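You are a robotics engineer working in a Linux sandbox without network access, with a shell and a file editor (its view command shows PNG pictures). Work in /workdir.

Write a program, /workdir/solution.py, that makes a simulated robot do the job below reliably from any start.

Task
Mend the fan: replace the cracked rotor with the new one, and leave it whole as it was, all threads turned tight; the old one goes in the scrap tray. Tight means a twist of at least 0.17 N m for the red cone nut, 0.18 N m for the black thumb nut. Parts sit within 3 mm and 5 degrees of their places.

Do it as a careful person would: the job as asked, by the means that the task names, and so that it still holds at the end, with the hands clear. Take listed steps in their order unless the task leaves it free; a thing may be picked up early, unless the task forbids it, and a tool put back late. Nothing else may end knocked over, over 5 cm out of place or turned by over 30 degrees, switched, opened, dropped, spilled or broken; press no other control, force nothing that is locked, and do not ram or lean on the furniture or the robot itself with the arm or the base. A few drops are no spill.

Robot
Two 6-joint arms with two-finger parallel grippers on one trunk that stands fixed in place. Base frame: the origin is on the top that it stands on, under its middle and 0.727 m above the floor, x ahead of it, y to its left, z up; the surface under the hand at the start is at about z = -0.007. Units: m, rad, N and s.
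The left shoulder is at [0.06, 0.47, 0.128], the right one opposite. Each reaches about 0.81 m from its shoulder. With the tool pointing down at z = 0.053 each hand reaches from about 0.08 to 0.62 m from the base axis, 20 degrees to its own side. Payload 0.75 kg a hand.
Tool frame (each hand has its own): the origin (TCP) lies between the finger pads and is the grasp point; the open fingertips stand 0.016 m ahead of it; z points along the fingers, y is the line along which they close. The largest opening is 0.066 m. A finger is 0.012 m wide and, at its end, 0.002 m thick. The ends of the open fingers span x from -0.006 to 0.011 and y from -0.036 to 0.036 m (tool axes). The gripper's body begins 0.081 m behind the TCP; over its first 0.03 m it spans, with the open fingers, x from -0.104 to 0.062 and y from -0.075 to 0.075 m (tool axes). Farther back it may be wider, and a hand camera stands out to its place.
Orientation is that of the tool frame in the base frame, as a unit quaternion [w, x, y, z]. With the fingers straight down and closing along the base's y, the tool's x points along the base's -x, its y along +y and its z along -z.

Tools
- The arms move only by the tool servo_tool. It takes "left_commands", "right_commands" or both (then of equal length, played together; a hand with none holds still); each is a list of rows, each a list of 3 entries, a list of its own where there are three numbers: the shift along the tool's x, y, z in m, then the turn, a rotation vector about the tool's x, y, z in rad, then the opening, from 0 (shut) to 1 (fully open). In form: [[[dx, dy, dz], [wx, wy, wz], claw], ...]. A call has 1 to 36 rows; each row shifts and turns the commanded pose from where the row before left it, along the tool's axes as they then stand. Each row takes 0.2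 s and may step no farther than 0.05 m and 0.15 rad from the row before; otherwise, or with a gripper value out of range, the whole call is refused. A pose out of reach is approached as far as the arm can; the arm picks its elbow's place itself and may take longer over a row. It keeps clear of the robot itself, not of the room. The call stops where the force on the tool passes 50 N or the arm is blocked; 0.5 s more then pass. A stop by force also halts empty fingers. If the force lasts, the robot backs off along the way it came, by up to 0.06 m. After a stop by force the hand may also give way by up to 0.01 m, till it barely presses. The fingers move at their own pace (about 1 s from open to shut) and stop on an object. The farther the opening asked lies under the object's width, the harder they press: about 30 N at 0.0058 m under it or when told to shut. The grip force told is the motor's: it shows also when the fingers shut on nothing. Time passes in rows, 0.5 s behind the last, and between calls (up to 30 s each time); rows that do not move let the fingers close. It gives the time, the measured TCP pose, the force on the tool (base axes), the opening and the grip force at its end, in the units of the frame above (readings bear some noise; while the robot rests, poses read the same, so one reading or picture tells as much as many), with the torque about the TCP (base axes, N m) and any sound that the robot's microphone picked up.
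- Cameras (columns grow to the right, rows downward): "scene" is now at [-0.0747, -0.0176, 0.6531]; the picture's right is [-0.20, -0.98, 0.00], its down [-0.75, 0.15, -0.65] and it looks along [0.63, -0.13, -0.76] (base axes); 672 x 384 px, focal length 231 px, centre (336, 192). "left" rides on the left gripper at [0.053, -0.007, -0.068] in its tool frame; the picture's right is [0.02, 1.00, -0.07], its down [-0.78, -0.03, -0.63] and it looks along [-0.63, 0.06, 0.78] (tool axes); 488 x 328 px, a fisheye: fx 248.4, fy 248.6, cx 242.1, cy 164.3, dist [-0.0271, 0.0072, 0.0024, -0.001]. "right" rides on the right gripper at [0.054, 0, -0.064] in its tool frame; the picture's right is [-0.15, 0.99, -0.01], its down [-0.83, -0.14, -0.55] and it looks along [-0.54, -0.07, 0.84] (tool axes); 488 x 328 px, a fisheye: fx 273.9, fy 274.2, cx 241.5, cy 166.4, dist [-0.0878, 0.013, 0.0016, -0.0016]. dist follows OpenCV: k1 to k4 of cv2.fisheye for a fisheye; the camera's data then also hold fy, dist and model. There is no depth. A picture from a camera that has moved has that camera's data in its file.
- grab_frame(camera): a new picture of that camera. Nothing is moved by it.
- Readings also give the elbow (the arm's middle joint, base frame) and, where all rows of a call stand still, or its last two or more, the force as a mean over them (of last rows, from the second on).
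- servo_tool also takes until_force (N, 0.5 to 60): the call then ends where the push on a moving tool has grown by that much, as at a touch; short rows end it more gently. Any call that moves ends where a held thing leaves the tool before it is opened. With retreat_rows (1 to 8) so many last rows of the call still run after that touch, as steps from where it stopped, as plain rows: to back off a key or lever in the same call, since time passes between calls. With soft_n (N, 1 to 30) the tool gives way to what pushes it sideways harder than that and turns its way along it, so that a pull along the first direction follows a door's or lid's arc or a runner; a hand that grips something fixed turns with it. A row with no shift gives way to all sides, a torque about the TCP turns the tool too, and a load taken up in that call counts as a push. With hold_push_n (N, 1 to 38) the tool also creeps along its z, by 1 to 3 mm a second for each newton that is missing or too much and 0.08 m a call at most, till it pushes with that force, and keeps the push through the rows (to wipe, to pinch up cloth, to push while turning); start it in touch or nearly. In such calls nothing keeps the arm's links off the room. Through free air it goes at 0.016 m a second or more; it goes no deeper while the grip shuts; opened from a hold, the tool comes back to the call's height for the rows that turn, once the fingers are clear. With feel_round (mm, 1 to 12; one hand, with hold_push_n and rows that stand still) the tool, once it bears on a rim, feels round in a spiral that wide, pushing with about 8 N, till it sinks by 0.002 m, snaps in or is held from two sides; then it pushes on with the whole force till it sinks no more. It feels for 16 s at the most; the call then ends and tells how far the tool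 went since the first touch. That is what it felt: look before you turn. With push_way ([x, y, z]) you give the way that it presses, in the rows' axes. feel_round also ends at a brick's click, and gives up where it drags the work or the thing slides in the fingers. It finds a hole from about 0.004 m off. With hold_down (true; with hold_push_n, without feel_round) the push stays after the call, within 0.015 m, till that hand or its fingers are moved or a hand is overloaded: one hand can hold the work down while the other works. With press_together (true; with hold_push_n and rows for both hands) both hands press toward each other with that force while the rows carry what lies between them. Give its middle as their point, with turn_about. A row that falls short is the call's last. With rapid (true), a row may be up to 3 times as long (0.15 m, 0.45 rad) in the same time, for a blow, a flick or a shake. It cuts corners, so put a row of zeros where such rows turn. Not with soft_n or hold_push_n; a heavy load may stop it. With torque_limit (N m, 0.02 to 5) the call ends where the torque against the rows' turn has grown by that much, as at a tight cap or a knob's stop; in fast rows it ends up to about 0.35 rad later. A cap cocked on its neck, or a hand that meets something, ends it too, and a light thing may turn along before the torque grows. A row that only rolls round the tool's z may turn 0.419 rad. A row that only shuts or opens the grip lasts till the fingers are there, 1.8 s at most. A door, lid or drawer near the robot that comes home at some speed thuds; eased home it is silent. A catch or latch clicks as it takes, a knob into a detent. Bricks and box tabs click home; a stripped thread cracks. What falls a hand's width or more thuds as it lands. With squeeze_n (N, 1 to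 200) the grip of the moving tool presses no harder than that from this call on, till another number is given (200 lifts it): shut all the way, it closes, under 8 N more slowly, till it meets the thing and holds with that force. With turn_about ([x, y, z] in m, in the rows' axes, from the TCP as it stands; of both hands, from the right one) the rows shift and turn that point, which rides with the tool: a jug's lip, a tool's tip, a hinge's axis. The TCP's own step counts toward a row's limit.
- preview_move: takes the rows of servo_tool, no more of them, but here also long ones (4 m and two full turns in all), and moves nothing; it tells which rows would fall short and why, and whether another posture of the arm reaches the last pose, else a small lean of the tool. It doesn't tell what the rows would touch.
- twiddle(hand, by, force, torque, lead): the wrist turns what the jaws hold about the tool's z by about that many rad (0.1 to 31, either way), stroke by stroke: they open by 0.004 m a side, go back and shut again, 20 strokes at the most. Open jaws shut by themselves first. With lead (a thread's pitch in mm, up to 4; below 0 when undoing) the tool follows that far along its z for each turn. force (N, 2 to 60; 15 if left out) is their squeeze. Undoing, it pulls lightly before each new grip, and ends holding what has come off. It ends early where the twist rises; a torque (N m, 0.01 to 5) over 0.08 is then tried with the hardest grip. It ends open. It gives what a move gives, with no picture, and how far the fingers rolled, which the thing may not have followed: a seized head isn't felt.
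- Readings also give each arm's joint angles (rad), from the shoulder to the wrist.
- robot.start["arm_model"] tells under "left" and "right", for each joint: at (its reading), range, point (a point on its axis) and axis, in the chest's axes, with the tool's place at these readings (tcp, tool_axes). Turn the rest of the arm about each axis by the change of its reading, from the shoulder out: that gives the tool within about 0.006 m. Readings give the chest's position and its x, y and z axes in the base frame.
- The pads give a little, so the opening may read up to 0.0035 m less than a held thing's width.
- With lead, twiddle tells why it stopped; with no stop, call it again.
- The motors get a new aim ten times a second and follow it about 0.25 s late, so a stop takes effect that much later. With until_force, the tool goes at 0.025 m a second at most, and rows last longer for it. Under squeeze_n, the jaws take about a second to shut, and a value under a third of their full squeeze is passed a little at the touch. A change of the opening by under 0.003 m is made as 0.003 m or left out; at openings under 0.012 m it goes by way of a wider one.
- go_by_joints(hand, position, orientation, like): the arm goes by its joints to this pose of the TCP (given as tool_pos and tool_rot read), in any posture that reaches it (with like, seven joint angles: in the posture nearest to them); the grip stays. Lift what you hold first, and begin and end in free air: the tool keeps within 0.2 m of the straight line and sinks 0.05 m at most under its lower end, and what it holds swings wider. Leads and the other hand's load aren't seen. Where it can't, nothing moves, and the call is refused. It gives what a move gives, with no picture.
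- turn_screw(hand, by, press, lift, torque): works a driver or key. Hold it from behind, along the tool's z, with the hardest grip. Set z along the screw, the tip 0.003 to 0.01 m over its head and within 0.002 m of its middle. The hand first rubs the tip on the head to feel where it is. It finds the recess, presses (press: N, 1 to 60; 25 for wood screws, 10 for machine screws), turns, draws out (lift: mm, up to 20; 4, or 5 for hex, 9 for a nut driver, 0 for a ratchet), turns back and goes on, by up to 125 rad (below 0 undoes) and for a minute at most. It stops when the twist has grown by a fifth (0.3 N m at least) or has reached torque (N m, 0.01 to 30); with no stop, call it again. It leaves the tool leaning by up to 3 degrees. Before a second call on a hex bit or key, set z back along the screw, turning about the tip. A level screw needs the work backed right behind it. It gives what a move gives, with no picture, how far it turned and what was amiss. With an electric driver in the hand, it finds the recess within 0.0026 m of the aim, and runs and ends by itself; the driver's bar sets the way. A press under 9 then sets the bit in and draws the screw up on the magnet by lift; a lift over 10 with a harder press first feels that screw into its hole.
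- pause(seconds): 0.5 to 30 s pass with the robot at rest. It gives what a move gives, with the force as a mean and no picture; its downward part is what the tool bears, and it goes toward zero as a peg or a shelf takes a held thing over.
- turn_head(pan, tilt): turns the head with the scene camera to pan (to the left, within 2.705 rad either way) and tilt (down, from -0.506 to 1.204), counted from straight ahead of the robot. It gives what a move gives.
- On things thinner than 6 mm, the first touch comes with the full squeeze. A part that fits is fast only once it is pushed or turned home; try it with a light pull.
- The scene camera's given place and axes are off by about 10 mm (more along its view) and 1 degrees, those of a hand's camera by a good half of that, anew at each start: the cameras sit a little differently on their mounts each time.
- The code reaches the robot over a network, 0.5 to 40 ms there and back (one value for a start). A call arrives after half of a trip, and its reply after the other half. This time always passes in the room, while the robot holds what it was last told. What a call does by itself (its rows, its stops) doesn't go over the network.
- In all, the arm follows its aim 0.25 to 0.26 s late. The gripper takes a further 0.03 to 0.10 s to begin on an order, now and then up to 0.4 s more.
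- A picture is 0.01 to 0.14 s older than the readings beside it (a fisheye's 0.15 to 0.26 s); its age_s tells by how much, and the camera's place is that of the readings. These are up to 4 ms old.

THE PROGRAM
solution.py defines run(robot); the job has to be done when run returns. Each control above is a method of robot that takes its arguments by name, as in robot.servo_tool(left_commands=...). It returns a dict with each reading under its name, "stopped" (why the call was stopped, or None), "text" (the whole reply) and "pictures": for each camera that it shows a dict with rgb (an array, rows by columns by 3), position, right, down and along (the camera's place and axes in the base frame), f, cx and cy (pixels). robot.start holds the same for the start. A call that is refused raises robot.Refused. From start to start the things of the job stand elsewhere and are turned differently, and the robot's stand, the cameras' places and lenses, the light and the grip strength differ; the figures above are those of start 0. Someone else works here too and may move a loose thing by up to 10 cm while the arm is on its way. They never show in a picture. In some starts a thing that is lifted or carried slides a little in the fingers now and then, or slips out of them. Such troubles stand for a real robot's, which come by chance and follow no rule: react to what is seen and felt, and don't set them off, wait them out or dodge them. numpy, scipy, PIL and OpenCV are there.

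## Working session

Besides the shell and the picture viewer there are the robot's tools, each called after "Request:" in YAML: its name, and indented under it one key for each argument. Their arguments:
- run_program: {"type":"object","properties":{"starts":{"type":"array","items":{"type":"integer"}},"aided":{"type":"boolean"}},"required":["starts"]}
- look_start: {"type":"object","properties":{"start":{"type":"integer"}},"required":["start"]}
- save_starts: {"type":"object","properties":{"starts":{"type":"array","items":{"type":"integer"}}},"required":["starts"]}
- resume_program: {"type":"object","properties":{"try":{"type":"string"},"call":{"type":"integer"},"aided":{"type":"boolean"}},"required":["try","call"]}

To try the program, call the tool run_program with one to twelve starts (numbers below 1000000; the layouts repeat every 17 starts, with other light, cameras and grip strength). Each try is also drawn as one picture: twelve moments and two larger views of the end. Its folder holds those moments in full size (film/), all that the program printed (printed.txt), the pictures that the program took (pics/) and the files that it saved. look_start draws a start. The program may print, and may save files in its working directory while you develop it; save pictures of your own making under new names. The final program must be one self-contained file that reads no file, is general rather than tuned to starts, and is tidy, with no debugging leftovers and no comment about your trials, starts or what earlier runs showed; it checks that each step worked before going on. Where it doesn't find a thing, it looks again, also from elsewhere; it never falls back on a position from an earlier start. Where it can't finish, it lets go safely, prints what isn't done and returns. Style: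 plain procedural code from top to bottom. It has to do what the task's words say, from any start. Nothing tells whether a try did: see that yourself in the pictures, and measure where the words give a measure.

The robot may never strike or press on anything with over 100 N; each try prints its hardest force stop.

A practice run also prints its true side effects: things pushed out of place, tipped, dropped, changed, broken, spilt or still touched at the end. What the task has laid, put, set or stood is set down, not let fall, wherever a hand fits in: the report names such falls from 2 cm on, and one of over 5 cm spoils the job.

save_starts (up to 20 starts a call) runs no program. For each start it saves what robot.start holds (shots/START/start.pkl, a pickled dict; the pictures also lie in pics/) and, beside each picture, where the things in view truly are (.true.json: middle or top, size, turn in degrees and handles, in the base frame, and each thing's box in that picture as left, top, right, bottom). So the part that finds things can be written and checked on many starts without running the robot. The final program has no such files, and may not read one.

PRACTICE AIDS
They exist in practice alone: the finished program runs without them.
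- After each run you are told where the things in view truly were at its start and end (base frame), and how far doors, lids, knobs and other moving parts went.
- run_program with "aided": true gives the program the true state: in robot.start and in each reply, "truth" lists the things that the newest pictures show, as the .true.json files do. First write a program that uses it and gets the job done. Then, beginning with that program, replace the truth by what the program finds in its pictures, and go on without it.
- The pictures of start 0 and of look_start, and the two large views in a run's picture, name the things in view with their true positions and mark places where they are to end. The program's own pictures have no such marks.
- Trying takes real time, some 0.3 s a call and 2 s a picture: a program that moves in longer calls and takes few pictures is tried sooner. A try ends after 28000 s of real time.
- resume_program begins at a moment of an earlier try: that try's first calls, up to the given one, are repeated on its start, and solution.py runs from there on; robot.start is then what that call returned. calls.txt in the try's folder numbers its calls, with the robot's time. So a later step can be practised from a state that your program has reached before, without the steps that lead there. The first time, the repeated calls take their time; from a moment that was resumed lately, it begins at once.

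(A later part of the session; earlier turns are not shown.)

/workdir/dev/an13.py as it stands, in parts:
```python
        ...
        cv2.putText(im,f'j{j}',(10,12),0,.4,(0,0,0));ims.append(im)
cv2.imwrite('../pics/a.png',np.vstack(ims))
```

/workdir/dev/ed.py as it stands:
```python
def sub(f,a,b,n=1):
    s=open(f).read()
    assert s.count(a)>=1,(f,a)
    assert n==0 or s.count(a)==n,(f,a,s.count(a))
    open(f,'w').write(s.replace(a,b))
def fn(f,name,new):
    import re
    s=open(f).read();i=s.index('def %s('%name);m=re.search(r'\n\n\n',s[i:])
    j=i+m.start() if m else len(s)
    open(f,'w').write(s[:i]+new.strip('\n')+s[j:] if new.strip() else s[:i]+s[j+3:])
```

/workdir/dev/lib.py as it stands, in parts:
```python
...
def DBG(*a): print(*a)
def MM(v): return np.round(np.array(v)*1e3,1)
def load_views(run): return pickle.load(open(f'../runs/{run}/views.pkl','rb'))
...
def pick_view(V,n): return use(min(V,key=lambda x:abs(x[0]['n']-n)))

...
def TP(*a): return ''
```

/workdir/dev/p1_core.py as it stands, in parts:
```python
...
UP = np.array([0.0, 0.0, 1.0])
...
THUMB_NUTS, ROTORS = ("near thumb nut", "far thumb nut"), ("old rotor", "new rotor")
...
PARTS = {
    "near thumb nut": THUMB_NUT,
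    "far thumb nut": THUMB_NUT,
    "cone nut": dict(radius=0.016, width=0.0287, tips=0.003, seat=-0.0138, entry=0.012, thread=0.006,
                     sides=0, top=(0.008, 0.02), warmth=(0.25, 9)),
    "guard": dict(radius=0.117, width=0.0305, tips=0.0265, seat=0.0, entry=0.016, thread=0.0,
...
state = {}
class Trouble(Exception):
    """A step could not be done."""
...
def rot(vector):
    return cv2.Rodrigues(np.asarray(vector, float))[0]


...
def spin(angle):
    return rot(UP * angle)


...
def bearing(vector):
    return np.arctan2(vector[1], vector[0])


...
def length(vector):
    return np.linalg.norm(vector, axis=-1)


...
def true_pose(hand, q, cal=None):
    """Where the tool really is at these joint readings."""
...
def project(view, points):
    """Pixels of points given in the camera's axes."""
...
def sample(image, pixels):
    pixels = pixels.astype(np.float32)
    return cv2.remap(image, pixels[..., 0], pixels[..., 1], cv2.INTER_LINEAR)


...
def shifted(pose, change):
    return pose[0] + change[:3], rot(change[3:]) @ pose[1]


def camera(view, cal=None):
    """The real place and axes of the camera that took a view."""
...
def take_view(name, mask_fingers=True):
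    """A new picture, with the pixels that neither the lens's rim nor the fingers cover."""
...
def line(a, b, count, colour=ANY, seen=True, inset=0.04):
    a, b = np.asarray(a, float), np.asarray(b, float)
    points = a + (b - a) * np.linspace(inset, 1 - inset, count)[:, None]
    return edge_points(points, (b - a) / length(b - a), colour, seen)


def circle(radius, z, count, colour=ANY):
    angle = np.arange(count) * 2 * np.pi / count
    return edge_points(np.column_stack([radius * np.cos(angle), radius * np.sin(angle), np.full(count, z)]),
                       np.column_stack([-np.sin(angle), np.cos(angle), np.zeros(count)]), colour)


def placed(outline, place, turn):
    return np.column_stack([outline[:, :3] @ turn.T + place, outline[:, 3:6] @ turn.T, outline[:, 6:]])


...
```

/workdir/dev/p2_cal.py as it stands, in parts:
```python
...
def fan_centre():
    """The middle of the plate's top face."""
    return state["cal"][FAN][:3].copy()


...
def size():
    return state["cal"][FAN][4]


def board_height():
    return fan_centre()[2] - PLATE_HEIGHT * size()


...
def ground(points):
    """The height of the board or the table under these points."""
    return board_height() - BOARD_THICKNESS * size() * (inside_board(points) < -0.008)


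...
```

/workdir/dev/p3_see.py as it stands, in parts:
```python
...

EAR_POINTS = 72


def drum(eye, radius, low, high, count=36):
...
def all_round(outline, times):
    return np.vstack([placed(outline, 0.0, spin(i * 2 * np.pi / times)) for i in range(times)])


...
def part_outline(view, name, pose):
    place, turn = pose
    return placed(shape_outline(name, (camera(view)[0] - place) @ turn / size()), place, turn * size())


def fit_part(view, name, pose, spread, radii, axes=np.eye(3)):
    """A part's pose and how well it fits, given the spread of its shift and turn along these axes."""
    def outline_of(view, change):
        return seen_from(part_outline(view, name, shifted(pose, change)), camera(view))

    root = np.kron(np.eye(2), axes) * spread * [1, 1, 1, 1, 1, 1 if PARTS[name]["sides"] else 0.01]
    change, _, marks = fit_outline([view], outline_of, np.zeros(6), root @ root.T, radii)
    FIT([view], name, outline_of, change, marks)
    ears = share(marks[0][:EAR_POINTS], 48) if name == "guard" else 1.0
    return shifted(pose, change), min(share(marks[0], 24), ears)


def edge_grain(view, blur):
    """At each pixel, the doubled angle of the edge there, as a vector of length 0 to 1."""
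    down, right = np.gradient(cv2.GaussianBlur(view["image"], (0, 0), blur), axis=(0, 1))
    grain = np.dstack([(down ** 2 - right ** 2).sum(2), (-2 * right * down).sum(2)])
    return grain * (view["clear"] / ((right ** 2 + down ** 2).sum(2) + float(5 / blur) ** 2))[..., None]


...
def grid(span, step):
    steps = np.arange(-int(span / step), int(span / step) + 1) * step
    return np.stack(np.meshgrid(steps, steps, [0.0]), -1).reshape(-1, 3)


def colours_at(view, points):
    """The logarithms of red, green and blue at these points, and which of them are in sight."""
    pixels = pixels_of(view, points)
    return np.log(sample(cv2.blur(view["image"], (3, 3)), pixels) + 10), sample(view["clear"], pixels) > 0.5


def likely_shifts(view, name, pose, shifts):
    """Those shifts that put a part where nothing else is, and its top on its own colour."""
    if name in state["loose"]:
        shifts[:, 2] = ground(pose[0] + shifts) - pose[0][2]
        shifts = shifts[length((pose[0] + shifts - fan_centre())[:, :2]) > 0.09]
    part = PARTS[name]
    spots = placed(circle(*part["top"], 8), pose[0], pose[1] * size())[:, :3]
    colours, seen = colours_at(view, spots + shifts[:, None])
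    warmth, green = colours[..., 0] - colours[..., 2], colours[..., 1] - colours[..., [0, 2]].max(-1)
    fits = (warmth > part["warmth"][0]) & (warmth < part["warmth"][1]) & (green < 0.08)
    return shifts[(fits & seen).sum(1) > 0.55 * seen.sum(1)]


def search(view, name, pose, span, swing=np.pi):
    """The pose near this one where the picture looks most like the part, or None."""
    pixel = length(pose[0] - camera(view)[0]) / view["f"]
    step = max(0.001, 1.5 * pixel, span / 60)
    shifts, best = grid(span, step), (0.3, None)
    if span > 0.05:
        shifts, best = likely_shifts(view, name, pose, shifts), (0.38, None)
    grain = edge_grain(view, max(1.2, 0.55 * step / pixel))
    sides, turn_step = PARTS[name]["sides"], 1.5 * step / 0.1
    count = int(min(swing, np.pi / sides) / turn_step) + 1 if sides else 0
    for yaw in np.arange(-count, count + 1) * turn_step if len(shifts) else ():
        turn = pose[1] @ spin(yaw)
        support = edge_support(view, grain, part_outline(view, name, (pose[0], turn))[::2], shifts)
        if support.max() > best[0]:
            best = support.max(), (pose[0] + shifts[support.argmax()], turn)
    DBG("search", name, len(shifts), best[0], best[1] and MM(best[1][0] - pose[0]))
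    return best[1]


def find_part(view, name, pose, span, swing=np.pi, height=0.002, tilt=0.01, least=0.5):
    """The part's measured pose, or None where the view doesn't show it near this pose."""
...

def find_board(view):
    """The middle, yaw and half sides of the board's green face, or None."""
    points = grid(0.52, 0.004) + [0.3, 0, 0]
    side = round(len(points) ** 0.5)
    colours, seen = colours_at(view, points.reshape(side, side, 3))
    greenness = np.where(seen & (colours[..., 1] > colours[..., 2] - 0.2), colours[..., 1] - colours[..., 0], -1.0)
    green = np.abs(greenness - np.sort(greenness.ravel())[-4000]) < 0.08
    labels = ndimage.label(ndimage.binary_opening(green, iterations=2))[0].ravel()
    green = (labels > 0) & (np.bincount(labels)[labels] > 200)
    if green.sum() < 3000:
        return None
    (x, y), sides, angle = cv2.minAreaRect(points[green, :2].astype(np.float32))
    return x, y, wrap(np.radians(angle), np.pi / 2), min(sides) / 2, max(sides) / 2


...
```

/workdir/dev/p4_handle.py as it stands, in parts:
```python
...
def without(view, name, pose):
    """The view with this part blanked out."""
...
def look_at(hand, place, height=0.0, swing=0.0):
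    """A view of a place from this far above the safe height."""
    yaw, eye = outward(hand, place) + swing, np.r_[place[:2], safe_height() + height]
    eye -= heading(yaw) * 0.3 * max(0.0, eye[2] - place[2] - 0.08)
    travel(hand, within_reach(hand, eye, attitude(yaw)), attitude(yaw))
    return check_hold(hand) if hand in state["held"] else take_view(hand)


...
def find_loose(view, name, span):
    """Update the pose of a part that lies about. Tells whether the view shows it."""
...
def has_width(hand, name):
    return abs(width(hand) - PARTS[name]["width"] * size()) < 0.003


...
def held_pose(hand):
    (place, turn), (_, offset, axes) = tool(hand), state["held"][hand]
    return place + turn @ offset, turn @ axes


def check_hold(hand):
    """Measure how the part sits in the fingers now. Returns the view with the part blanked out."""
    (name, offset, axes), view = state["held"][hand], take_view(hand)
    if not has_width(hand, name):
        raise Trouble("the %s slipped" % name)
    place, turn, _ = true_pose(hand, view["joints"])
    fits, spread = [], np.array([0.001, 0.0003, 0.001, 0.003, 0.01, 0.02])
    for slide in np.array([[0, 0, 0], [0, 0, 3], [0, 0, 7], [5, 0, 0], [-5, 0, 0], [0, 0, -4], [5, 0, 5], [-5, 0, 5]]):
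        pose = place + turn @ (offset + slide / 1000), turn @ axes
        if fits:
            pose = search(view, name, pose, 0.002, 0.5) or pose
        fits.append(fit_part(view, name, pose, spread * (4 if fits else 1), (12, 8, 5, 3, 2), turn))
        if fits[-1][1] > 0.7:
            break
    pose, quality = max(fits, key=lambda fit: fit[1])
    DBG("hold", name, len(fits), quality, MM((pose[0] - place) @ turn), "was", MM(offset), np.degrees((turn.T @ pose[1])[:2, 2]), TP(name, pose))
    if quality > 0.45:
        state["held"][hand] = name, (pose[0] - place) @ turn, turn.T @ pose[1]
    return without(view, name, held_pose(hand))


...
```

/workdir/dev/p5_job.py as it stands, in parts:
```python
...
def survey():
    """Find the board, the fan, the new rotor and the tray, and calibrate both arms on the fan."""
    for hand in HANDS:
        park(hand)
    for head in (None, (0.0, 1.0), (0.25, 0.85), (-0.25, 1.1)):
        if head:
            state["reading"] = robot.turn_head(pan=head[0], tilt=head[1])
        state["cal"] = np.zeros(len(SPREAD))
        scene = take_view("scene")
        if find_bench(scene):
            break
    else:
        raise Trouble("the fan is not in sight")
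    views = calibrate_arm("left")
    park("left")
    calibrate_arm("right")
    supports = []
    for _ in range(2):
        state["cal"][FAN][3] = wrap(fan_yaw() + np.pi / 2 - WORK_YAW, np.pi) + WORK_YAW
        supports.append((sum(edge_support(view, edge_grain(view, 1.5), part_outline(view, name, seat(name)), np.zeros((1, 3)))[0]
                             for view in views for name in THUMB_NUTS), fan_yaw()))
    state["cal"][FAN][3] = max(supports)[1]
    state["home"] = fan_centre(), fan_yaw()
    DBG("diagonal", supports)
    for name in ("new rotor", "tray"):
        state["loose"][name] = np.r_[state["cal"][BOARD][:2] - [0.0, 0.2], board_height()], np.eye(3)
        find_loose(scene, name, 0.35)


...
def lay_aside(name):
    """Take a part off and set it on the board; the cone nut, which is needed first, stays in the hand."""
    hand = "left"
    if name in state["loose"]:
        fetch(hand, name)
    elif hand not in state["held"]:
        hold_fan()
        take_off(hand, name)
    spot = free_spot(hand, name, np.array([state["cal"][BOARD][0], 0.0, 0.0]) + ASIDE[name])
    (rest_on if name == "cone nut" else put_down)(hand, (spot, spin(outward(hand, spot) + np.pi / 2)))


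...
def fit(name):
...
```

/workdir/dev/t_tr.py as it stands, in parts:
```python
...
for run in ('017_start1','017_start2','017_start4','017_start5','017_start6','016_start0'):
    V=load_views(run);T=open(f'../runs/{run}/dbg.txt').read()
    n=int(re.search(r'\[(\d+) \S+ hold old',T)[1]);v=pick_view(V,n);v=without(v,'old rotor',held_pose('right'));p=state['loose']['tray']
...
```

View /workdir/pics/b.png

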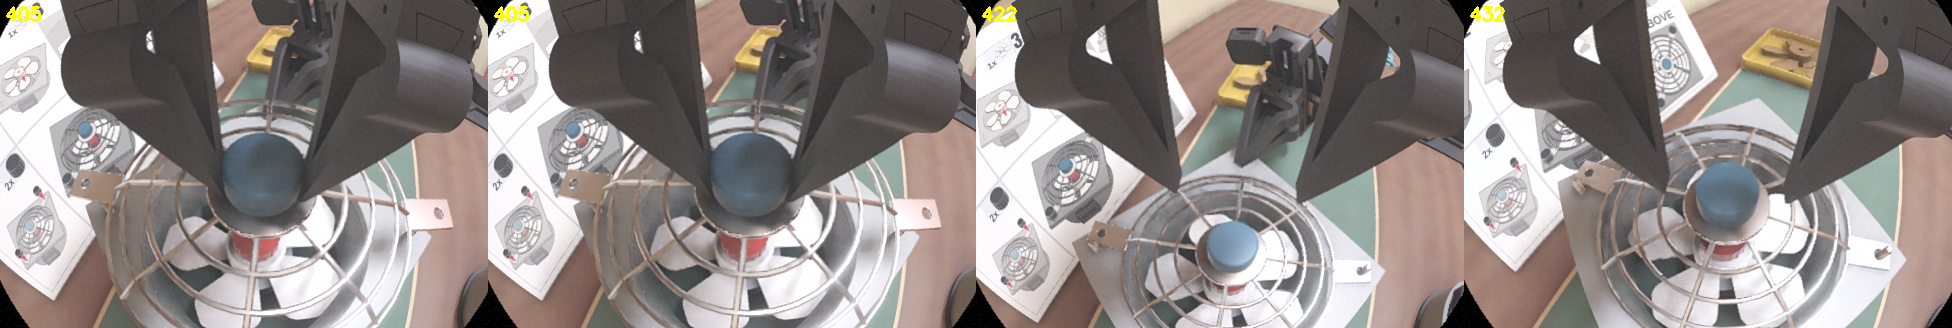

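```bash
cd /workdir/dev && cp p1_core.py p2_cal.py p3_see.py p4_handle.py p5_job.py old/ && python3 - <<'E'
from ed import *
f='p3_see.py'
fn(f,'edge_support','''
def edge_support(view, grain, outline, shifts, turns=np.eye(3)[None]):
    """For each shift and turn of an outline, how well the picture's edges run along it (up to 1)."""
    place, axes = camera(view)
    outline, turns = outline[outline[:, 9] > 0], turns.swapaxes(1, 2) @ axes
    points = outline[:, :3] @ turns + (shifts[:, None] - place) @ axes
    pixels = project(view, points)
    way = project(view, points + 1e-4 * outline[:, 3:6] @ turns) - pixels
    double, found = 2 * np.arctan2(way[..., 1], way[..., 0]), sample(grain, pixels)
    total = (found[..., 0] * np.cos(double) + found[..., 1] * np.sin(double)).sum(1)
    hidden = len(outline) - sample(view["clear"], pixels).sum(1)
    return (total + 0.08 * hidden) / (len(outline) - 0.6 * hidden)
''')
fn(f,'likely_shifts','''
def on_colour(view, name, pose, shifts):
    """Those shifts that put a part's top on its own colour."""
    part = PARTS[name]
    spots = placed(circle(*part["top"], 8), pose[0], pose[1] * size())[:, :3]
    colours, seen = colours_at(view, spots + shifts[:, None])
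    warmth, green = colours[..., 0] - colours[..., 2], colours[..., 1] - colours[..., [0, 2]].max(-1)
    fits = (warmth > part["warmth"][0]) & (warmth < part["warmth"][1]) & (green < 0.08)
    return shifts[(fits & seen).sum(1) > 0.55 * seen.sum(1)]
''')
sub(f,'''        shifts, best = likely_shifts(view, name, pose, shifts), (0.38, None)
''','''        if name in state["loose"]:
            shifts[:, 2] = ground(pose[0] + shifts) - pose[0][2]
            shifts = shifts[length((pose[0] + shifts - fan_centre())[:, :2]) > 0.09]
        shifts, best = on_colour(view, name, pose, shifts), (0.38, None)
''')
sub(f,'''def find_board(view):''','''def search_askew(view, name, pose, shifts, spread, axes=np.eye(3)):
    """The likeliest pose among random changes (spread along these axes) about the part's top."""
    pivot = pose[0] + pose[1][:, 2] * PARTS[name]["top"][1] * size()
    outline = placed(part_outline(view, name, (pose[0] + shifts[0], pose[1]))[::2], -pivot - shifts[0], np.eye(3))
    chance, changes = np.random.default_rng(0), np.hstack([shifts, 0 * shifts])
    for blur in (3.5, 3.0, 2.0, 1.5, 1.2):
        changes = np.repeat(changes, 12000 // len(changes), 0)
        changes += chance.uniform(-1, 1, changes.shape) * spread @ np.kron(np.eye(2), axes).T
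        turns = Rotation.from_rotvec(changes[:, 3:]).as_matrix()
        support = edge_support(view, edge_grain(view, blur), outline, pivot + changes[:, :3], turns)
        changes, spread = changes[np.argsort(-support)[:60]], np.minimum(spread, np.repeat([0.001, 0.03], 3) * blur)
    DBG("askew", name, support.max(), MM(changes[0]))
    turn = rot(changes[0, 3:])
    return pivot + changes[0, :3] + turn @ (pose[0] - pivot), turn @ pose[1]


def find_fallen(view, name, near, span):
    """The pose of a part that may lie on or lean against something, or None. Its hub is sought first."""
    pose = np.r_[near[:2], board_height()], np.eye(3)
    outline, grain = part_outline(view, name, pose), edge_grain(view, 2.5)
    hub = outline[length((outline[:, :3] - pose[0])[:, :2]) < 0.024 * size()]
    layers = [on_colour(view, name, pose, grid(span, 0.003) + UP * z) for z in np.arange(-0.01, 0.1, 0.01)]
    layers = [shifts for shifts in layers if len(shifts)]
    if not layers:
        return None
    support = np.hstack([edge_support(view, grain, hub, shifts) for shifts in layers])
    shifts = np.vstack(layers)[np.argsort(-support)[:8]]
    DBG("hub", name, support.max(), MM(shifts[0]))
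    pose = search_askew(view, name, pose, shifts, (0.002, 0.002, 0.005, 0.6, 0.6, np.pi / max(PARTS[name]["sides"], 2)))
    pose, quality = fit_part(view, name, pose, (0.003, 0.003, 0.005, 0.05, 0.05, 0.04), (5, 3, 2))
    return pose if quality > 0.6 else None


def find_board(view):''')
E
cat > t_f.py <<'E'
from lib import *
import time
TN={'guard':'wire guard','new rotor':'new rotor','old rotor':'cracked rotor','cone nut':'red cone nut'}
for a in sys.argv[1:]:
    if '_' in a: V=load_views(a);continue
    if not a.isdigit(): name=a;continue
    v=pick_view(V,int(a));t=time.time()
    T=[x for x in v['truth'] if x['name']==TN.get(name,'black thumb nut')][0]
    p=find_fallen(v,name,np.array(T['centre'])+[.03,.04,0],0.13)
    print(v['n'],p and (MM(p[0]),np.degrees(p[1][:2,2]),round(np.degrees(bearing(p[1][:,0])))),T['centre'],T['yaw'],T['tilt'],round(time.time()-t,1))
E
python3 show.py 020_start10 | tail -c 600; python3 t_f.py guard 020_start21 420 422 432 441 020_start10 462 464 466 470 472 "new rotor" 020_start8 318 329
```

```text
(320, 'r'), (327, 'r'), (329, 'r'), (335, 'r'), (338, 'r'), (341, 'r'), (344, 'r'), (353, 'r'), (355, 'r'), (369, 'r'), (375, 'l'), (384, 'l'), (386, 'l'), (393, 'l'), (397, 'l'), (402, 'l'), (408, 'l'), (412, 'l'), (417, 'l'), (432, 'l'), (436, 'l'), (439, 'l'), (445, 'l'), (447, 'l'), (461, 'l'), (470, 'l'), (472, 'l'), (474, 'l'), (476, 'l'), (478, 'l'), (481, 's'), (483, 'l'), (485, 'l'), (487, 'l'), (489, 'l'), (491, 'l'), (494, 's'), (504, 'l'), (513, 'l'), (515, 'l'), (517, 'l'), (519, 'l'), (521, 'l'), (524, 's'), (526, 'l'), (528, 'l'), (530, 'l'), (532, 'l'), (534, 'l'), (537, 's')]
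hub guard 0.48822102859562005 [-27. -45.  60.]
askew guard 0.5712504570995174 [ -28.7  -38.4   71.3 -108.6 -108.8 -374. ]
fit guard [-1.7  0.6  0.4 17.3 38.6 -2.1] 0.64
420 None [0.299, 0.019, 0.094] -29.0 0 0.8
hub guard 0.533296411441044 [-30. -39.  70.]
askew guard 0.6987475706544956 [-28.3 -39.7  70.2 -17.7  12.2 272.1]
fit guard [-0.1  0.2 -0.3 27.8 -7.   5. ] 0.75
422 (array([300.2,  18.8,  77.4]), array([ 0.2, -0.5]), 16) [0.299, 0.019, 0.094] -29.0 0 0.7
hub guard 0.5021683276763297 [-30. -39.  70.]
askew guard 0.5359053901974777 [ -30.4  -39.5   71.8   53.   -71.2 -353.3]
fit guard [ -1.7  -1.4   0.2 -40.5  65.6  -0.1] 0.64
432 None [0.299, 0.019, 0.094] -29.0 0 0.7
hub guard 0.5360959688642749 [-27. -45.  60.]
askew guard 0.556394829374534 [ -32.7  -32.9   77.5  -44.5 -513.9 -634.4]
fit guard [  0.   -1.6  -2.2  -1.6  25.4 -14.4] 0.49
441 None [0.299, 0.019, 0.094] -29.0 0 0.7
hub guard 0.44320423521031693 [-24. -54.  60.]
askew guard 0.5281860113897701 [-28.7 -46.9  69.9 104.7 -69.4 221.2]
fit guard [  0.3   0.5   1.9 -71.3  -4.6 -13.6] 0.76
461 (array([307.8,  26.8,  74.9]), array([-3.6, -2.3]), 12) [0.304, 0.029, 0.092] -33.0 4 0.7
hub guard 0.44320423521031693 [-24. -54.  60.]
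askew guard 0.5281860113897701 [-28.7 -46.9  69.9 104.7 -69.4 221.2]
fit guard [  0.3   0.5   1.9 -71.3  -4.6 -13.6] 0.76
461 (array([307.8,  26.8,  74.9]), array([-3.6, -2.3]), 12) [0.304, 0.029, 0.092] -33.0 4 0.7
hub guard 0.4597161615309118 [-27. -45.  70.]
askew guard 0.6034162863446219 [ -28.7  -42.3   71.2 -226.8  -98.7  145.4]
fit guard [-0.1  2.5  2.7 14.8 -3.5 12. ] 0.58
470 None [0.304, 0.029, 0.092] -33.0 4 0.8
hub guard 0.4597161615309118 [-27. -45.  70.]
askew guard 0.6034162863446219 [ -28.7  -42.3   71.2 -226.8  -98.7  145.4]
fit guard [-0.1  2.5  2.7 14.8 -3.5 12. ] 0.58
470 None [0.304, 0.029, 0.092] -33.0 4 0.7
hub guard 0.6584419732929189 [-27. -42.  70.]
askew guard 0.6957254963208764 [-28.2 -42.5  71.3   6.2 -63.8 197.5]
fit guard [ -0.4   0.4   2.2  21.6 -16.    8. ] 0.76
472 None [0.304, 0.029, 0.092] -33.0 4 0.8
hub new rotor 0.5649715779475509 [-27. -36. -10.]
askew new rotor 0.8697708166739477 [ -27.   -35.7  -12.5    1.2  -17.7 -645.7]
fit new rotor [ 0.1 -1.2  3.4  7.3 18.4 -3.5] 0.86
318 (array([112.5, -86. ,  -2.7]), array([ 0.1, -0.2]), -37) [0.109, -0.089, 0.009] 179.0 0 0.8
hub new rotor 0.5375549734521512 [111. -87.  80.]
askew new rotor 0.5449130031641897 [ 111.4  -82.3   77.2  170.8  579.6 -285.2]
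fit new rotor [  0.4   3.8   1.4  26.  -12.9  16.7] 0.46
329 None [0.284, 0.018, 0.114] 173.0 22 0.8
```

```bash
cd /workdir/dev && cat > t_g.py <<'E'
from lib import *
import re
acc=0;accs=0;n=0
rs=np.arange(0.02,0.11,0.0005);zs=np.arange(-0.002,0.032,0.0005)
for run in('020_start11','020_start12','020_start13','020_start16','020_start20','020_start15'):
    V=load_views(run)
    for l in open(f'../runs/{run}/dbg.txt'):
        m=re.search(r'loose guard (\d+) \[',l)
        if m:
            v=pick_view(V,int(m[1]))
            DBG=lambda *a:0
            if not find_loose(v,'guard',0.02): continue
            pose=state['loose']['guard'];g=edge_grain(v,0.7);n+=1
            A=np.array([edge_support(v,g,placed(circle(r,0,90),pose[0],pose[1]*size()),np.outer(zs*size(),UP)) for r in rs]);acc=acc+A
            ang=np.radians(np.arange(0,180,0.5))
            accs=accs+np.array([edge_support(v,g,placed(placed(all_round(line([0.03,0,0.022],[0.08,0,0.022],20),2),0,spin(a)),pose[0],pose[1]*size()),np.zeros((1,3)))[0] for a in ang])
            last=v
acc/=n;print(n,[(a/2,round(s/n,2)) for a,s in enumerate(accs) if s/n>0.25])
im=cv2.resize(np.clip(acc.T[::-1]*400,0,255).astype(np.uint8),None,fx=5,fy=5,interpolation=cv2.INTER_NEAREST)
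pk=(ndimage.maximum_filter(acc,3)==acc)&(acc>0.4)
print([(round(rs[i]*1e3,1),round(zs[j]*1e3,1),round(acc[i,j],2)) for i,j in zip(*np.nonzero(pk))])
p=cv2.resize(last['rgb'][::-1,::-1,::-1],(900,605))
cv2.imwrite('../pics/a.png',np.vstack([cv2.cvtColor(im,cv2.COLOR_GRAY2BGR),p]))
E
python3 t_g.py
```

```text
search guard 1681 0.8331061977673362 [0. 0. 0.]
fit guard [ 0.2 -0.  -0.  10.9 10.3  0.3] 0.78
loose guard 197 [349.5 278.6   4.1] -1.1 [ 0.2 -0.3] 
search guard 1089 0.7997121097614309 [-1.2  2.4  0. ]
fit guard [ 0.5 -0.7  0.7  1.9  0.4  0.3] 0.84
loose guard 409 [348.8 280.3   4.8] -0.6 [ 0.3 -0.4] 
search guard 1681 0.8075973594929599 [0. 0. 0.]
fit guard [ 0.2 -0.2 -0.3 -0.8  1.4 -0.5] 0.8
loose guard 412 [349.  280.2   4.5] -0.9 [ 0.3 -0.4] 
search guard 1681 0.8418014796436621 [-1.  0.  0.]
fit guard [ 0.4  0.4  0.   2.2 11.6 -4.5] 0.8
loose guard 229 [373.7 325.3   1. ] -0.8 [ 0.4 -0. ] 
search guard 1089 0.8333685135071285 [ 1.2 -1.2  0. ]
fit guard [ 0.4  0.4  0.8  4.6  3.3 11. ] 0.89
loose guard 415 [375.3 324.5   1.8] -0.6 [ 0.6 -0.3] 
search guard 1681 0.8242653616991713 [0. 0. 0.]
fit guard [ 0.4  0.4 -0.5 -5.5 -6.6  1.1] 0.81
loose guard 418 [375.8 324.9   1.3] -1.1 [0.3 0.1] 
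search guard 1681 0.7773607904915856 [-1.  0.  0.]
fit guard [ 0.5  0.2 -0.3  7.7 11.4  1.1] 0.76
loose guard 223 [333.9 325.4  -2.9] -0.8 [ 0.4 -0.4] 
search guard 1089 0.7818421413433407 [-1.2  0.   0. ]
fit guard [ 0.3  0.8  0.7  4.9  7.9 -0. ] 0.84
loose guard 398 [333.  326.2  -2.2] -0.3 [ 0.9 -0.7] 
search guard 1681 0.8110179778591131 [0. 0. 0.]
fit guard [ 0.2  0.  -0.2 -4.6 -6.   1.1] 0.77
loose guard 401 [333.2 326.3  -2.4] -0.5 [ 0.5 -0.4] 
search guard 1681 0.7971243603597404 [0. 0. 0.]
fit guard [-0.1  0.3  0.1  7.5 10.5 -0.9] 0.81
loose guard 227 [353.6 279.8   2.5] -1.6 [ 0.5 -0.3] 
search guard 1089 0.7774596381668718 [0. 0. 0.]
fit guard [-0.2  0.1  0.9 -0.2 -0.9 -0.6] 0.83
loose guard 406 [353.4 279.9   3.4] -1.4 [ 0.4 -0.3] 
search guard 1681 0.7715729140115404 [0. 0. 0.]
fit guard [ 0.6  0.2 -0.   1.8 -0.1 -0.9] 0.82
loose guard 409 [354.  280.1   3.4] -1.5 [ 0.4 -0.4] 
search guard 1681 0.712688855656862 [-1.  0.  0.]
fit guard [ 0.8  0.   0.   5.   5.8 -1.8] 0.7
loose guard 206 [401.6 354.9   0.1] -1.2 [ 0.3 -0.2] 
search guard 841 0.6112645881966696 [-2.8  0.   0. ]
fit guard [1.2 0.1 0.2 5.2 5.7 1.6] 0.77
loose guard 382 [400.  355.    0.3] -0.8 [ 0.6 -0.5] 
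search guard 1681 0.6881213472143016 [0. 0. 0.]
fit guard [ 1.2  0.  -0.6 -5.7 -3.  -1.9] 0.71
loose guard 385 [401.2 355.   -0.2] -1.4 [ 0.4 -0.2] 
search guard 1681 0.7836679045837134 [-1.  0.  0.]
fit guard [-0.   0.3 -0.3  3.5 21.7 -0.4] 0.8
loose guard 220 [368.5 329.1   4.3] -2.2 [ 0.8 -0.1] 
search guard 961 0.8226911370559781 [0.  2.6 0. ]
fit guard [ 0.3 -0.5 -0.2  6.9  6.9  2.4] 0.85
loose guard 406 [368.9 331.1   4.1] -2.2 [ 1.2 -0.5] 
search guard 1681 0.8008455597316951 [ 1. -1.  0.]
fit guard [-0.2  0.4  0.2 -6.5 -9.  -1.2] 0.83
loose guard 409 [369.6 330.5   4.3] -2.0 [ 0.7 -0.1] 
18 [(1.0, 0.25), (44.5, 0.33), (45.0, 0.42), (45.5, 0.43), (46.0, 0.38), (46.5, 0.34), (47.0, 0.36), (47.5, 0.37), (48.0, 0.32), (88.0, 0.41), (88.5, 0.5), (89.0, 0.48), (89.5, 0.38), (90.0, 0.35), (90.5, 0.46), (91.0, 0.52), (91.5, 0.45), (92.0, 0.3), (132.5, 0.25), (133.0, 0.31), (133.5, 0.33), (134.0, 0.4), (134.5, 0.45), (135.0, 0.44), (135.5, 0.37), (136.0, 0.3), (136.5, 0.27)]
[(23.5, 24.5, 0.55), (37.0, 20.0, 0.5), (37.0, 23.5, 0.52), (38.5, 16.0, 0.46), (38.5, 21.0, 0.57), (51.5, 18.0, 0.59), (51.5, 21.0, 0.57), (53.5, 18.0, 0.6), (54.0, 15.0, 0.53), (65.5, 18.5, 0.58), (65.5, 21.0, 0.55), (66.0, 15.5, 0.57), (66.5, 14.5, 0.57), (68.0, 16.0, 0.6), (69.0, 12.5, 0.52), (79.0, 6.5, 0.59), (80.5, 2.5, 0.54), (81.0, 1.5, 0.54), (82.0, 0.0, 0.53), (82.5, 3.5, 0.56), (83.5, -1.5, 0.53)]
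```

View /workdir/pics/a.png

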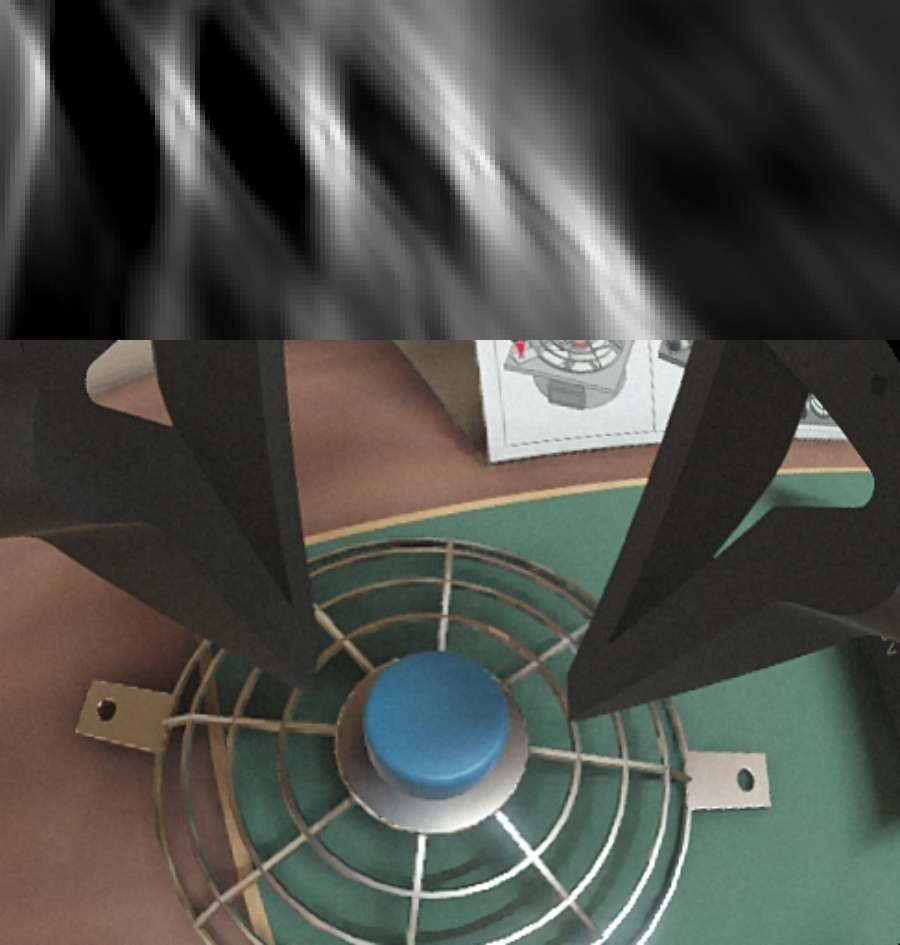

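```bash
cd /workdir/dev && python3 - <<'E'
from ed import *
f='p3_see.py'
fn(f,'search_askew','''
def search_askew(view, name, pose, shifts, spread, axes=np.eye(3)):
    """The likeliest pose among random changes (spread along these axes) about the part's top."""
    lever = pose[1][:, 2] * PARTS[name]["top"][1] * size()
    outline = placed(part_outline(view, name, (pose[0] + shifts[0], pose[1]))[::2], -pose[0] - shifts[0] - lever, np.eye(3))
    if name == "guard":
        outline = np.vstack([outline] + [placed(circle(*ring, 32), -lever, pose[1] * size()) for ring in GUARD_RINGS])
    chance, changes, grain = np.random.default_rng(0), np.hstack([shifts, 0 * shifts]), edge_grain(view, 1.2)
    for blur in (3.0, 2.5, 2.0, 1.5, 1.0):
        changes = np.repeat(changes, 12000 // len(changes), 0)
        changes += chance.uniform(-1, 1, changes.shape) * spread @ np.kron(np.eye(2), axes).T
        support = edge_support(view, cv2.GaussianBlur(grain, (0, 0), blur), outline, pose[0] + lever + changes[:, :3],
                               Rotation.from_rotvec(changes[:, 3:]).as_matrix())
        changes, spread = changes[np.argsort(-support)[:60]], np.minimum(spread, np.repeat([0.001, 0.03], 3) * blur)
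    DBG("askew", name, support.max(), MM(changes[0]))
    turn = rot(changes[0, 3:])
    return pose[0] + lever + changes[0, :3] - turn @ lever, turn @ pose[1]
''')
sub(f,'''    pose, quality = fit_part(view, name, pose, (0.003, 0.003, 0.005, 0.05, 0.05, 0.04), (5, 3, 2))
    return pose if quality > 0.6 else None
''','''    return find_part(view, name, pose, 0.003, height=0.004, tilt=0.03)
''')
sub(f,'EAR_POINTS = 72\n','EAR_POINTS = 72\nGUARD_RINGS = ((0.0377, 0.022), (0.0523, 0.0195), (0.0668, 0.016), (0.0815, 0.0025))\n')
sub(f,'''    return shifted(pose, change), min(''','''    DBG("fit ears", ears) if name == "guard" else 0
    return shifted(pose, change), min(''')
E
python3 t_f.py guard 020_start21 420 422 432 441 020_start10 461 470 472 474 476 478 020_start11 434 020_start12 437 | grep -v "^hub\|^search" | cut -c1-110
```

```text
askew guard 0.5828695487956727 [ -27.6  -41.3   67.4  -43.   -12.3 -393.1]
fit guard [-0.6  0.9  2.1 49.6  1.7  7.8] 0.63
fit ears 0.7083333333333334
420 (array([300.9,  17.9,  77. ]), array([-0.1, -0.3]), 16) [0.299, 0.019, 0.094] -29.0 0 2.0
askew guard 0.583439207005486 [ -29.5  -38.7   71.1  -17.9  -24.7 -420.6]
fit guard [ 1.   0.5 -1.1 29.6 22.3 -2.3] 0.75
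fit ears 0.8194444444444444
422 (array([300.2,  18.8,  77.5]), array([ 0.1, -0.4]), 16) [0.299, 0.019, 0.094] -29.0 0 1.7
askew guard 0.5767811836934488 [ -30.2  -38.9   71.9   -6.7  -33.7 -390.4]
fit guard [  0.1  -0.3   0.4 -11.6  12.2  13.7] 0.66
fit ears 0.020833333333333332
432 None [0.299, 0.019, 0.094] -29.0 0 1.8
askew guard 0.5780389235806008 [ -29.   -38.8   70.6  -35.8  -26.6 -415.7]
fit guard [ 0.1 -0.3 -0.8 50.  17.3  4.5] 0.69
fit ears 0.7916666666666666
441 (array([300.8,  18.3,  77.3]), array([-0.1, -0.6]), 16) [0.299, 0.019, 0.094] -29.0 0 1.7
askew guard 0.5659450576599899 [ -28.4  -42.9   71.2    4.9  -81.5 -510.5]
fit guard [-0.8  0.   0.8 30.2 11.1  1.5] 0.76
fit ears 0.8194444444444444
461 (array([307.8,  26.6,  74.9]), array([-3.9, -0.8]), 12) [0.304, 0.029, 0.092] -33.0 4 1.8
askew guard 0.5460776813798192 [-28.1 -43.7  72.4   6.  -59.1 193.1]
fit guard [ 0.4  0.5  0.6  6.4 -7.8  0.4] 0.69
fit ears 0.6666666666666666
470 (array([308.5,  26.2,  75.9]), array([-3.8, -1. ]), 12) [0.304, 0.029, 0.092] -33.0 4 1.8
askew guard 0.5435412701283311 [ -28.5  -42.6   70.8   23.2  -80.4 -276. ]
fit guard [-0.6  0.3  2.4 15.5  0.3 14.7] 0.75
fit ears 0.5416666666666666
472 (array([308. ,  27.2,  76.1]), array([-4.7, -1.6]), 12) [0.304, 0.029, 0.092] -33.0 4 1.8
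askew guard 0.6074764955208478 [-26.5 -41.4  74.6 -26.1 -59.2 186.5]
fit guard [ 0.2  0.4 -0.6 14.3 -2.2 -2.3] 0.68
fit ears 0.5416666666666666
474 (array([308.9,  24.9,  76.9]), array([-3.6,  0.4]), 12) [0.304, 0.029, 0.092] -33.0 4 1.8
askew guard 0.5524635051489173 [ -29.7  -44.7   75.2    3.4 -110.8  514.7]
fit guard [  0.   -0.1  -3.  -33.2  32.8   1.5] 0.83
fit ears 0.7083333333333334
476 (array([308.3,  26.6,  75.3]), array([-4.1,  0.1]), 12) [0.304, 0.029, 0.092] -33.0 4 1.8
askew guard 0.6356989411676347 [-28.  -42.4  74.8  31.  -79.4 225.2]
fit guard [ -2.1   0.2  -1.6 -23.3  -4.4  -1. ] 0.8
fit ears 0.7291666666666666
478 (array([308. ,  27.1,  76.1]), array([-4.6, -0.9]), 12) [0.304, 0.029, 0.092] -33.0 4 1.7
askew guard 0.5864634160519769 [ -39.3  -38.1   64.    62.3    6.7 -323.5]
fit guard [ -0.4  -0.5   2.1 -34.   20.4   2. ] 0.76
fit ears 0.0
434 None [0.307, 0.022, 0.087] -25.0 0 1.7
askew guard 0.5748898221326527 [ -37.8  -37.3   69.5   57.5   33.8 -417.7]
fit guard [ -0.4  -0.2   3.9 -51.4  -8.4   0.9] 0.62
fit ears 0.0
437 None [0.321, 0.021, 0.094] -29.0 0 1.6
```

```bash
cd /workdir/dev && python3 - <<'E'
from ed import *
f='p3_see.py'
sub(f,'''    return find_part(view, name, pose, 0.003, height=0.004, tilt=0.03)
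''','''    for yaw in np.arange(4) * np.pi / 4:
        found = find_part(view, name, (place, turn @ spin(yaw)), 0.003, 0.45, 0.004, 0.03, 0.52)
        if found is not None:
            return found
    return None
''')
sub(f,'''    pose = search_askew(view, name, pose, shifts, (0.002, 0.002, 0.005, 0.6, 0.6, np.pi / max(PARTS[name]["sides"], 2)))''','''    place, turn = search_askew(view, name, pose, shifts, (0.002, 0.002, 0.005, 0.7, 0.7, 0.7))''')
sub(f,'''    DBG("fit ears", ears) if name == "guard" else 0\n''','')
f='p4_handle.py'
fn(f,'check_hold','''
def check_hold(hand):
    """Measure how the part sits in the fingers now. Returns the view with the part blanked out."""
    name, view = state["held"][hand][0], take_view(hand)
    if not has_width(hand, name):
        raise Trouble("the %s slipped" % name)
    place, turn, _ = true_pose(hand, view["joints"])
    pose = place + turn @ state["held"][hand][1], turn @ state["held"][hand][2]
    spread = np.array([0.001, 0.0003, 0.001, 0.003, 0.01, 0.02])
    fits = [fit_part(view, name, pose, spread, (12, 8, 5, 3, 2), turn)]
    if fits[0][1] < 0.7:
        pose = search_askew(view, name, pose, turn[None, :, 2] * 0.003, (0.012, 0.001, 0.009, 0.03, 0.6, 0.65), turn)
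        fits.append(fit_part(view, name, pose, spread * 4, (5, 3, 2), turn))
    pose, quality = max(fits, key=lambda fit: fit[1])
    DBG("hold", name, len(fits), quality, MM((pose[0] - place) @ turn), "was", MM(state["held"][hand][1]), np.degrees((turn.T @ pose[1])[:2, 2]), TP(name, pose))
    if quality > 0.45:
        state["held"][hand] = name, (pose[0] - place) @ turn, turn.T @ pose[1]
    return without(view, name, held_pose(hand))
''')
E
cat > t_h.py <<'E'
# replay check_hold, from a spoilt belief
from lib import *
import re
out=[]
DBG=lambda *a: out.append(a)
rng=np.random.default_rng(1)
for run in sys.argv[2:]:
    V=load_views(run);seen=set()
    for l in open(f'../runs/{run}/dbg.txt'):
        m=re.match(r'\[(\d+) \d+s\] hold (\D+) \d+ ([\d.]+)',l)
        if m and m[2] not in seen and re.search(sys.argv[1],l):
            seen.add(m[2]);v=pick_view(V,int(m[1]));h=v['name'];take_view=lambda *a:v
            check_hold(h);name,o,A=state['held'][h];q0=out[-1][3];s=f'{run[4:]} {m[1]} {name} q{q0:.2f} {MM(o)} {np.degrees(A[:2,2])} |'
            for d,t in(([0,0,-.007],0),([0,0,0],.38),([0,0,0],-.38)):
                R=rot([0,t,0]);pv=np.array([.003,0,.011]);state['held'][h]=name,pv+R@(o-pv)+d,R@A
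                check_hold(h);_,o2,A2=state['held'][h];s+=f' {out[-1][3]:.2f} {MM(length(o2-o))} {np.degrees(length(A2[:,2]-A[:,2])):.0f}°;'
            print(s,flush=True)
E
for s in 8 10 12; do python3 t_h.py . 020_start$s > /tmp/h$s.txt 2>&1 & done; wait; cat /tmp/h8.txt /tmp/h10.txt /tmp/h12.txt; nproc
```

```text
Traceback (most recent call last):
  File "/workdir/dev/t_h.py", line 13, in <module>
    check_hold(h);name,o,A=state['held'][h];q0=out[-1][3];s=f'{run[4:]} {m[1]} {name} q{q0:.2f} {MM(o)} {np.degrees(A[:2,2])} |'
    ~~~~~~~~~~^^^
  File "<string>", line 1018, in check_hold
  File "<string>", line 380, in take_view
AttributeError: 'NoneType' object has no attribute 'grab_frame'
Traceback (most recent call last):
  File "/workdir/dev/t_h.py", line 13, in <module>
    check_hold(h);name,o,A=state['held'][h];q0=out[-1][3];s=f'{run[4:]} {m[1]} {name} q{q0:.2f} {MM(o)} {np.degrees(A[:2,2])} |'
    ~~~~~~~~~~^^^
  File "<string>", line 1018, in check_hold
  File "<string>", line 380, in take_view
AttributeError: 'NoneType' object has no attribute 'grab_frame'
Traceback (most recent call last):
  File "/workdir/dev/t_h.py", line 13, in <module>
    check_hold(h);name,o,A=state['held'][h];q0=out[-1][3];s=f'{run[4:]} {m[1]} {name} q{q0:.2f} {MM(o)} {np.degrees(A[:2,2])} |'
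    ~~~~~~~~~~^^^
  File "<string>", line 1018, in check_hold
  File "<string>", line 380, in take_view
AttributeError: 'NoneType' object has no attribute 'grab_frame'
2
```

```bash
cd /workdir/dev && sed -i 's/^DBG=lambda \*a: out.append(a)/import lib;lib.DBG=lambda *a: out.append(a)/; s/take_view=lambda \*a:v/lib.take_view=lambda *a:v/' t_h.py; export OMP_NUM_THREADS=1; for s in 8 10; do python3 t_h.py . 020_start$s > /tmp/h$s.txt 2>&1 & done; wait; cat /tmp/h8.txt /tmp/h10.txt
```

```text
start8 62 new rotor q0.85 [ 0.1  0.1 29.8] [0.2 0. ] | 0.77 0.9 0°; 0.86 0.1 0°; 0.84 0.1 0°;
start8 143 near thumb nut q0.91 [-1.1  0.1 19.6] [-0.4  0.2] | 0.91 0.6 1°; 0.94 0.2 1°; 0.75 4.9 22°;
start8 195 far thumb nut q0.83 [-0.5  0.1 21.8] [-0.7 -0. ] | 0.86 0.4 1°; 0.84 0.1 1°; 0.86 0.3 1°;
start8 219 guard q0.70 [ 0.6  0.1 45.3] [-0.  -0.1] | 0.43 7.0 0°; 0.23 13.0 22°; 0.22 13.0 22°;
start8 280 cone nut q0.98 [ 0.2  0.1 19.8] [-0.   0.2] | 0.98 0.2 1°; 0.98 0.2 0°; 0.74 2.0 22°;
start8 304 old rotor q0.78 [-0.3  0.2 31.4] [-0.1 -0.1] | 0.78 0.1 0°; 0.75 0.1 0°; 0.79 0.1 0°;
start10 80 new rotor q0.88 [-0.8  0.4 29.2] [ 0.1 -0.2] | 0.89 0.5 0°; 0.87 0.3 0°; 0.88 0.2 0°;
start10 167 near thumb nut q0.94 [ 0.3  0.2 20.7] [-0.5 -0. ] | 0.94 6.5 25°; 0.97 6.3 25°; 0.74 3.8 21°;
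start10 226 far thumb nut q0.89 [-2.3  0.2 21.2] [ 0.5 -0.1] | 1.00 6.1 25°; 0.86 0.8 4°; 0.73 3.8 21°;
start10 245 guard q0.78 [ 0.1  0.1 42. ] [ 0.  -0.2] | 0.44 7.0 0°; 0.76 0.1 0°; 0.79 0.2 0°;
start10 304 cone nut q0.90 [ 0.2  0.2 21.7] [-0.8 -0.2] | 0.94 0.7 0°; 0.94 0.2 0°; 0.74 1.6 22°;
start10 327 old rotor q0.82 [ 0.6  0.2 29.9] [-0.1  0.3] | 0.81 0.2 0°; 0.82 0.2 0°; 0.83 0.2 0°;
```

```bash
cd /workdir/dev && python3 - <<'E'
from ed import *
f='p4_handle.py'
sub(f,'''    fits = [fit_part(view, name, pose, spread, (12, 8, 5, 3, 2), turn)]
    if fits[0][1] < 0.7:
        pose = search_askew(view, name, pose, turn[None, :, 2] * 0.003, (0.012, 0.001, 0.009, 0.03, 0.6, 0.65), turn)
        fits.append(fit_part(view, name, pose, spread * 4, (5, 3, 2), turn))
    pose, quality = max(fits, key=lambda fit: fit[1])
    DBG("hold", name, len(fits), quality,''','''    pose, quality = fit_part(view, name, before, spread, (12, 8, 5, 3, 2), turn)
    if quality < (0.8 if PARTS[name]["thread"] else 0.68):
        slack = (0.01, 0.001, 0.009, 0.02, 0.6, 0.65 if name in ROTORS else 0.04)
        slid = search_askew(view, name, before, turn[None, :, 2] * 0.003, slack, turn)
        slid, slid_quality = fit_part(view, name, slid, spread * 4, (5, 3, 2), turn)
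        if slid_quality > quality + 0.08:
            pose, quality = slid, slid_quality
    DBG("hold", name, int("slid" in locals()), quality,''')
sub(f,'''    pose = place + turn @ state["held"][hand][1], turn @ state["held"][hand][2]''','''    before = place + turn @ state["held"][hand][1], turn @ state["held"][hand][2]''')
E
export OMP_NUM_THREADS=1; (python3 t_h.py 'guard|^.329' 020_start8 020_start12 020_start20 > /tmp/h8.txt 2>&1) & python3 t_h.py '^.445|nut' 020_start10 > /tmp/h10.txt; wait; cat /tmp/h8.txt /tmp/h10.txt; grep -h " hold .*nut" ../runs/020*/dbg.txt | sed 's/.*nut [0-9] \([0-9.]*\).*/\1/' | sort | head -12 | tr '\n' ' '
```

```text
start8 219 guard q0.70 [ 0.6  0.1 45.3] [-0.  -0.1] | 0.70 0.1 0°; 0.72 0.1 0°; 0.68 0.1 0°;
start8 329 new rotor q0.71 [ 8.3  0.  28.8] [-21.3   1.1] | 0.68 1.4 0°; 0.69 0.0 0°; 0.71 0.1 0°;
start12 222 guard q0.83 [ 1.4  0.  43.6] [-0.3 -0. ] | 0.83 0.1 0°; 0.83 0.1 0°; 0.82 0.1 0°;
start20 200 guard q0.71 [ 0.4  0.6 48.9] [-1.2  0.2] | 0.74 0.3 1°; 0.70 0.0 0°; 0.74 0.4 1°;
start10 167 near thumb nut q0.94 [ 0.3  0.2 20.7] [-0.5 -0. ] | 0.97 6.3 25°; 0.97 0.1 0°; 0.94 6.4 25°;
start10 226 far thumb nut q0.89 [-2.3  0.2 21.2] [ 0.5 -0.1] | 1.00 6.3 25°; 0.89 0.8 3°; 0.97 6.3 25°;
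start10 304 cone nut q0.90 [ 0.2  0.2 21.7] [-0.8 -0.2] | 0.94 0.7 0°; 0.88 0.1 0°; 0.74 1.6 22°;
start10 445 guard q0.68 [-0.8  0.4 51.4] [-0.6  0.2] | 0.70 0.1 0°; 0.67 2.1 1°; 0.70 0.1 0°;
0.6571 0.7021 0.7292 0.7292 0.7576 0.7647 0.7647 0.7714 0.7879 0.8085 0.8125 0.8182 
```

```bash
cd /workdir/dev && python3 - <<'E'
from ed import *
f='p4_handle.py'
sub(f,'''    if quality < (0.8 if PARTS[name]["thread"] else 0.68):
        slack = (0.01, 0.001, 0.009, 0.02, 0.6, 0.65 if name in ROTORS else 0.04)
        slid = search_askew(view, name, before, turn[None, :, 2] * 0.003, slack, turn)
        slid, slid_quality = fit_part(view, name, slid, spread * 4, (5, 3, 2), turn)
        if slid_quality > quality + 0.08:
            pose, quality = slid, slid_quality
''','''    for tilt, enough in ((0.04, 0.7), (0.6, 0.62)):
        if quality < enough:
            slack = (0.01, 0.001, 0.009, 0.02, tilt, 0.65 if name in ROTORS else 0.04)
            slid = search_askew(view, name, before, turn[None, :, 2] * 0.003, slack, turn)
            slid, slid_quality = fit_part(view, name, slid, spread * 4, (5, 3, 2), turn)
            if slid_quality > quality + 0.05:
                pose, quality = slid, slid_quality
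''')
E
cat > t_t.py <<'E'
from lib import *
import re,lib
lib.DBG=lambda *a:0
for d in sorted(glob.glob('../runs/020*')):
    V=None
    txt=open(d+'/dbg.txt').read()
    m=re.search(r'\[(\d+) \d+s\] hold old rotor',txt)
    if not m: continue
    V=load_views(d[8:]);v=pick_view(V,int(m[1]));lib.take_view=lambda *a:v
    w=check_hold('right');g=edge_grain(w,1.5);o=part_outline(w,'tray',state['loose']['tray']);S=grid(0.1,0.004)
    s=edge_support(w,g,o,S);far=length(S)>0.015
    print(d[8:],'true %.2f  far max %.2f  p99 %.2f p90 %.2f'%(s[length(S).argmin()],s[far].max(),np.percentile(s[far],99),np.percentile(s[far],90)),MM(S[far][s[far].argmax()]))
E
python3 t_t.py
```

```text
020_start10 true 0.44  far max 0.58  p99 0.49 p90 0.21 [-20.  -8.   0.]
020_start11 true 0.57  far max 0.54  p99 0.38 p90 0.21 [-20.  -4.   0.]
020_start12 true 0.58  far max 0.53  p99 0.40 p90 0.20 [-20.   0.   0.]
020_start13 true 0.60  far max 0.57  p99 0.41 p90 0.25 [-12. -12.   0.]
020_start14 true 0.47  far max 0.40  p99 0.33 p90 0.22 [-20. -48.   0.]
020_start15 true 0.63  far max 0.46  p99 0.40 p90 0.24 [ 4. 68.  0.]
020_start16 true 0.54  far max 0.52  p99 0.35 p90 0.16 [-16.   4.   0.]
020_start20 true 0.57  far max 0.50  p99 0.40 p90 0.20 [-24.   4.   0.]
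020_start21 true 0.54  far max 0.51  p99 0.37 p90 0.20 [-40.  -4.   0.]
020_start7 true 0.57  far max 0.52  p99 0.42 p90 0.25 [-20.  -4.   0.]
020_start8 true 0.56  far max 0.53  p99 0.39 p90 0.21 [-20.   0.   0.]
```

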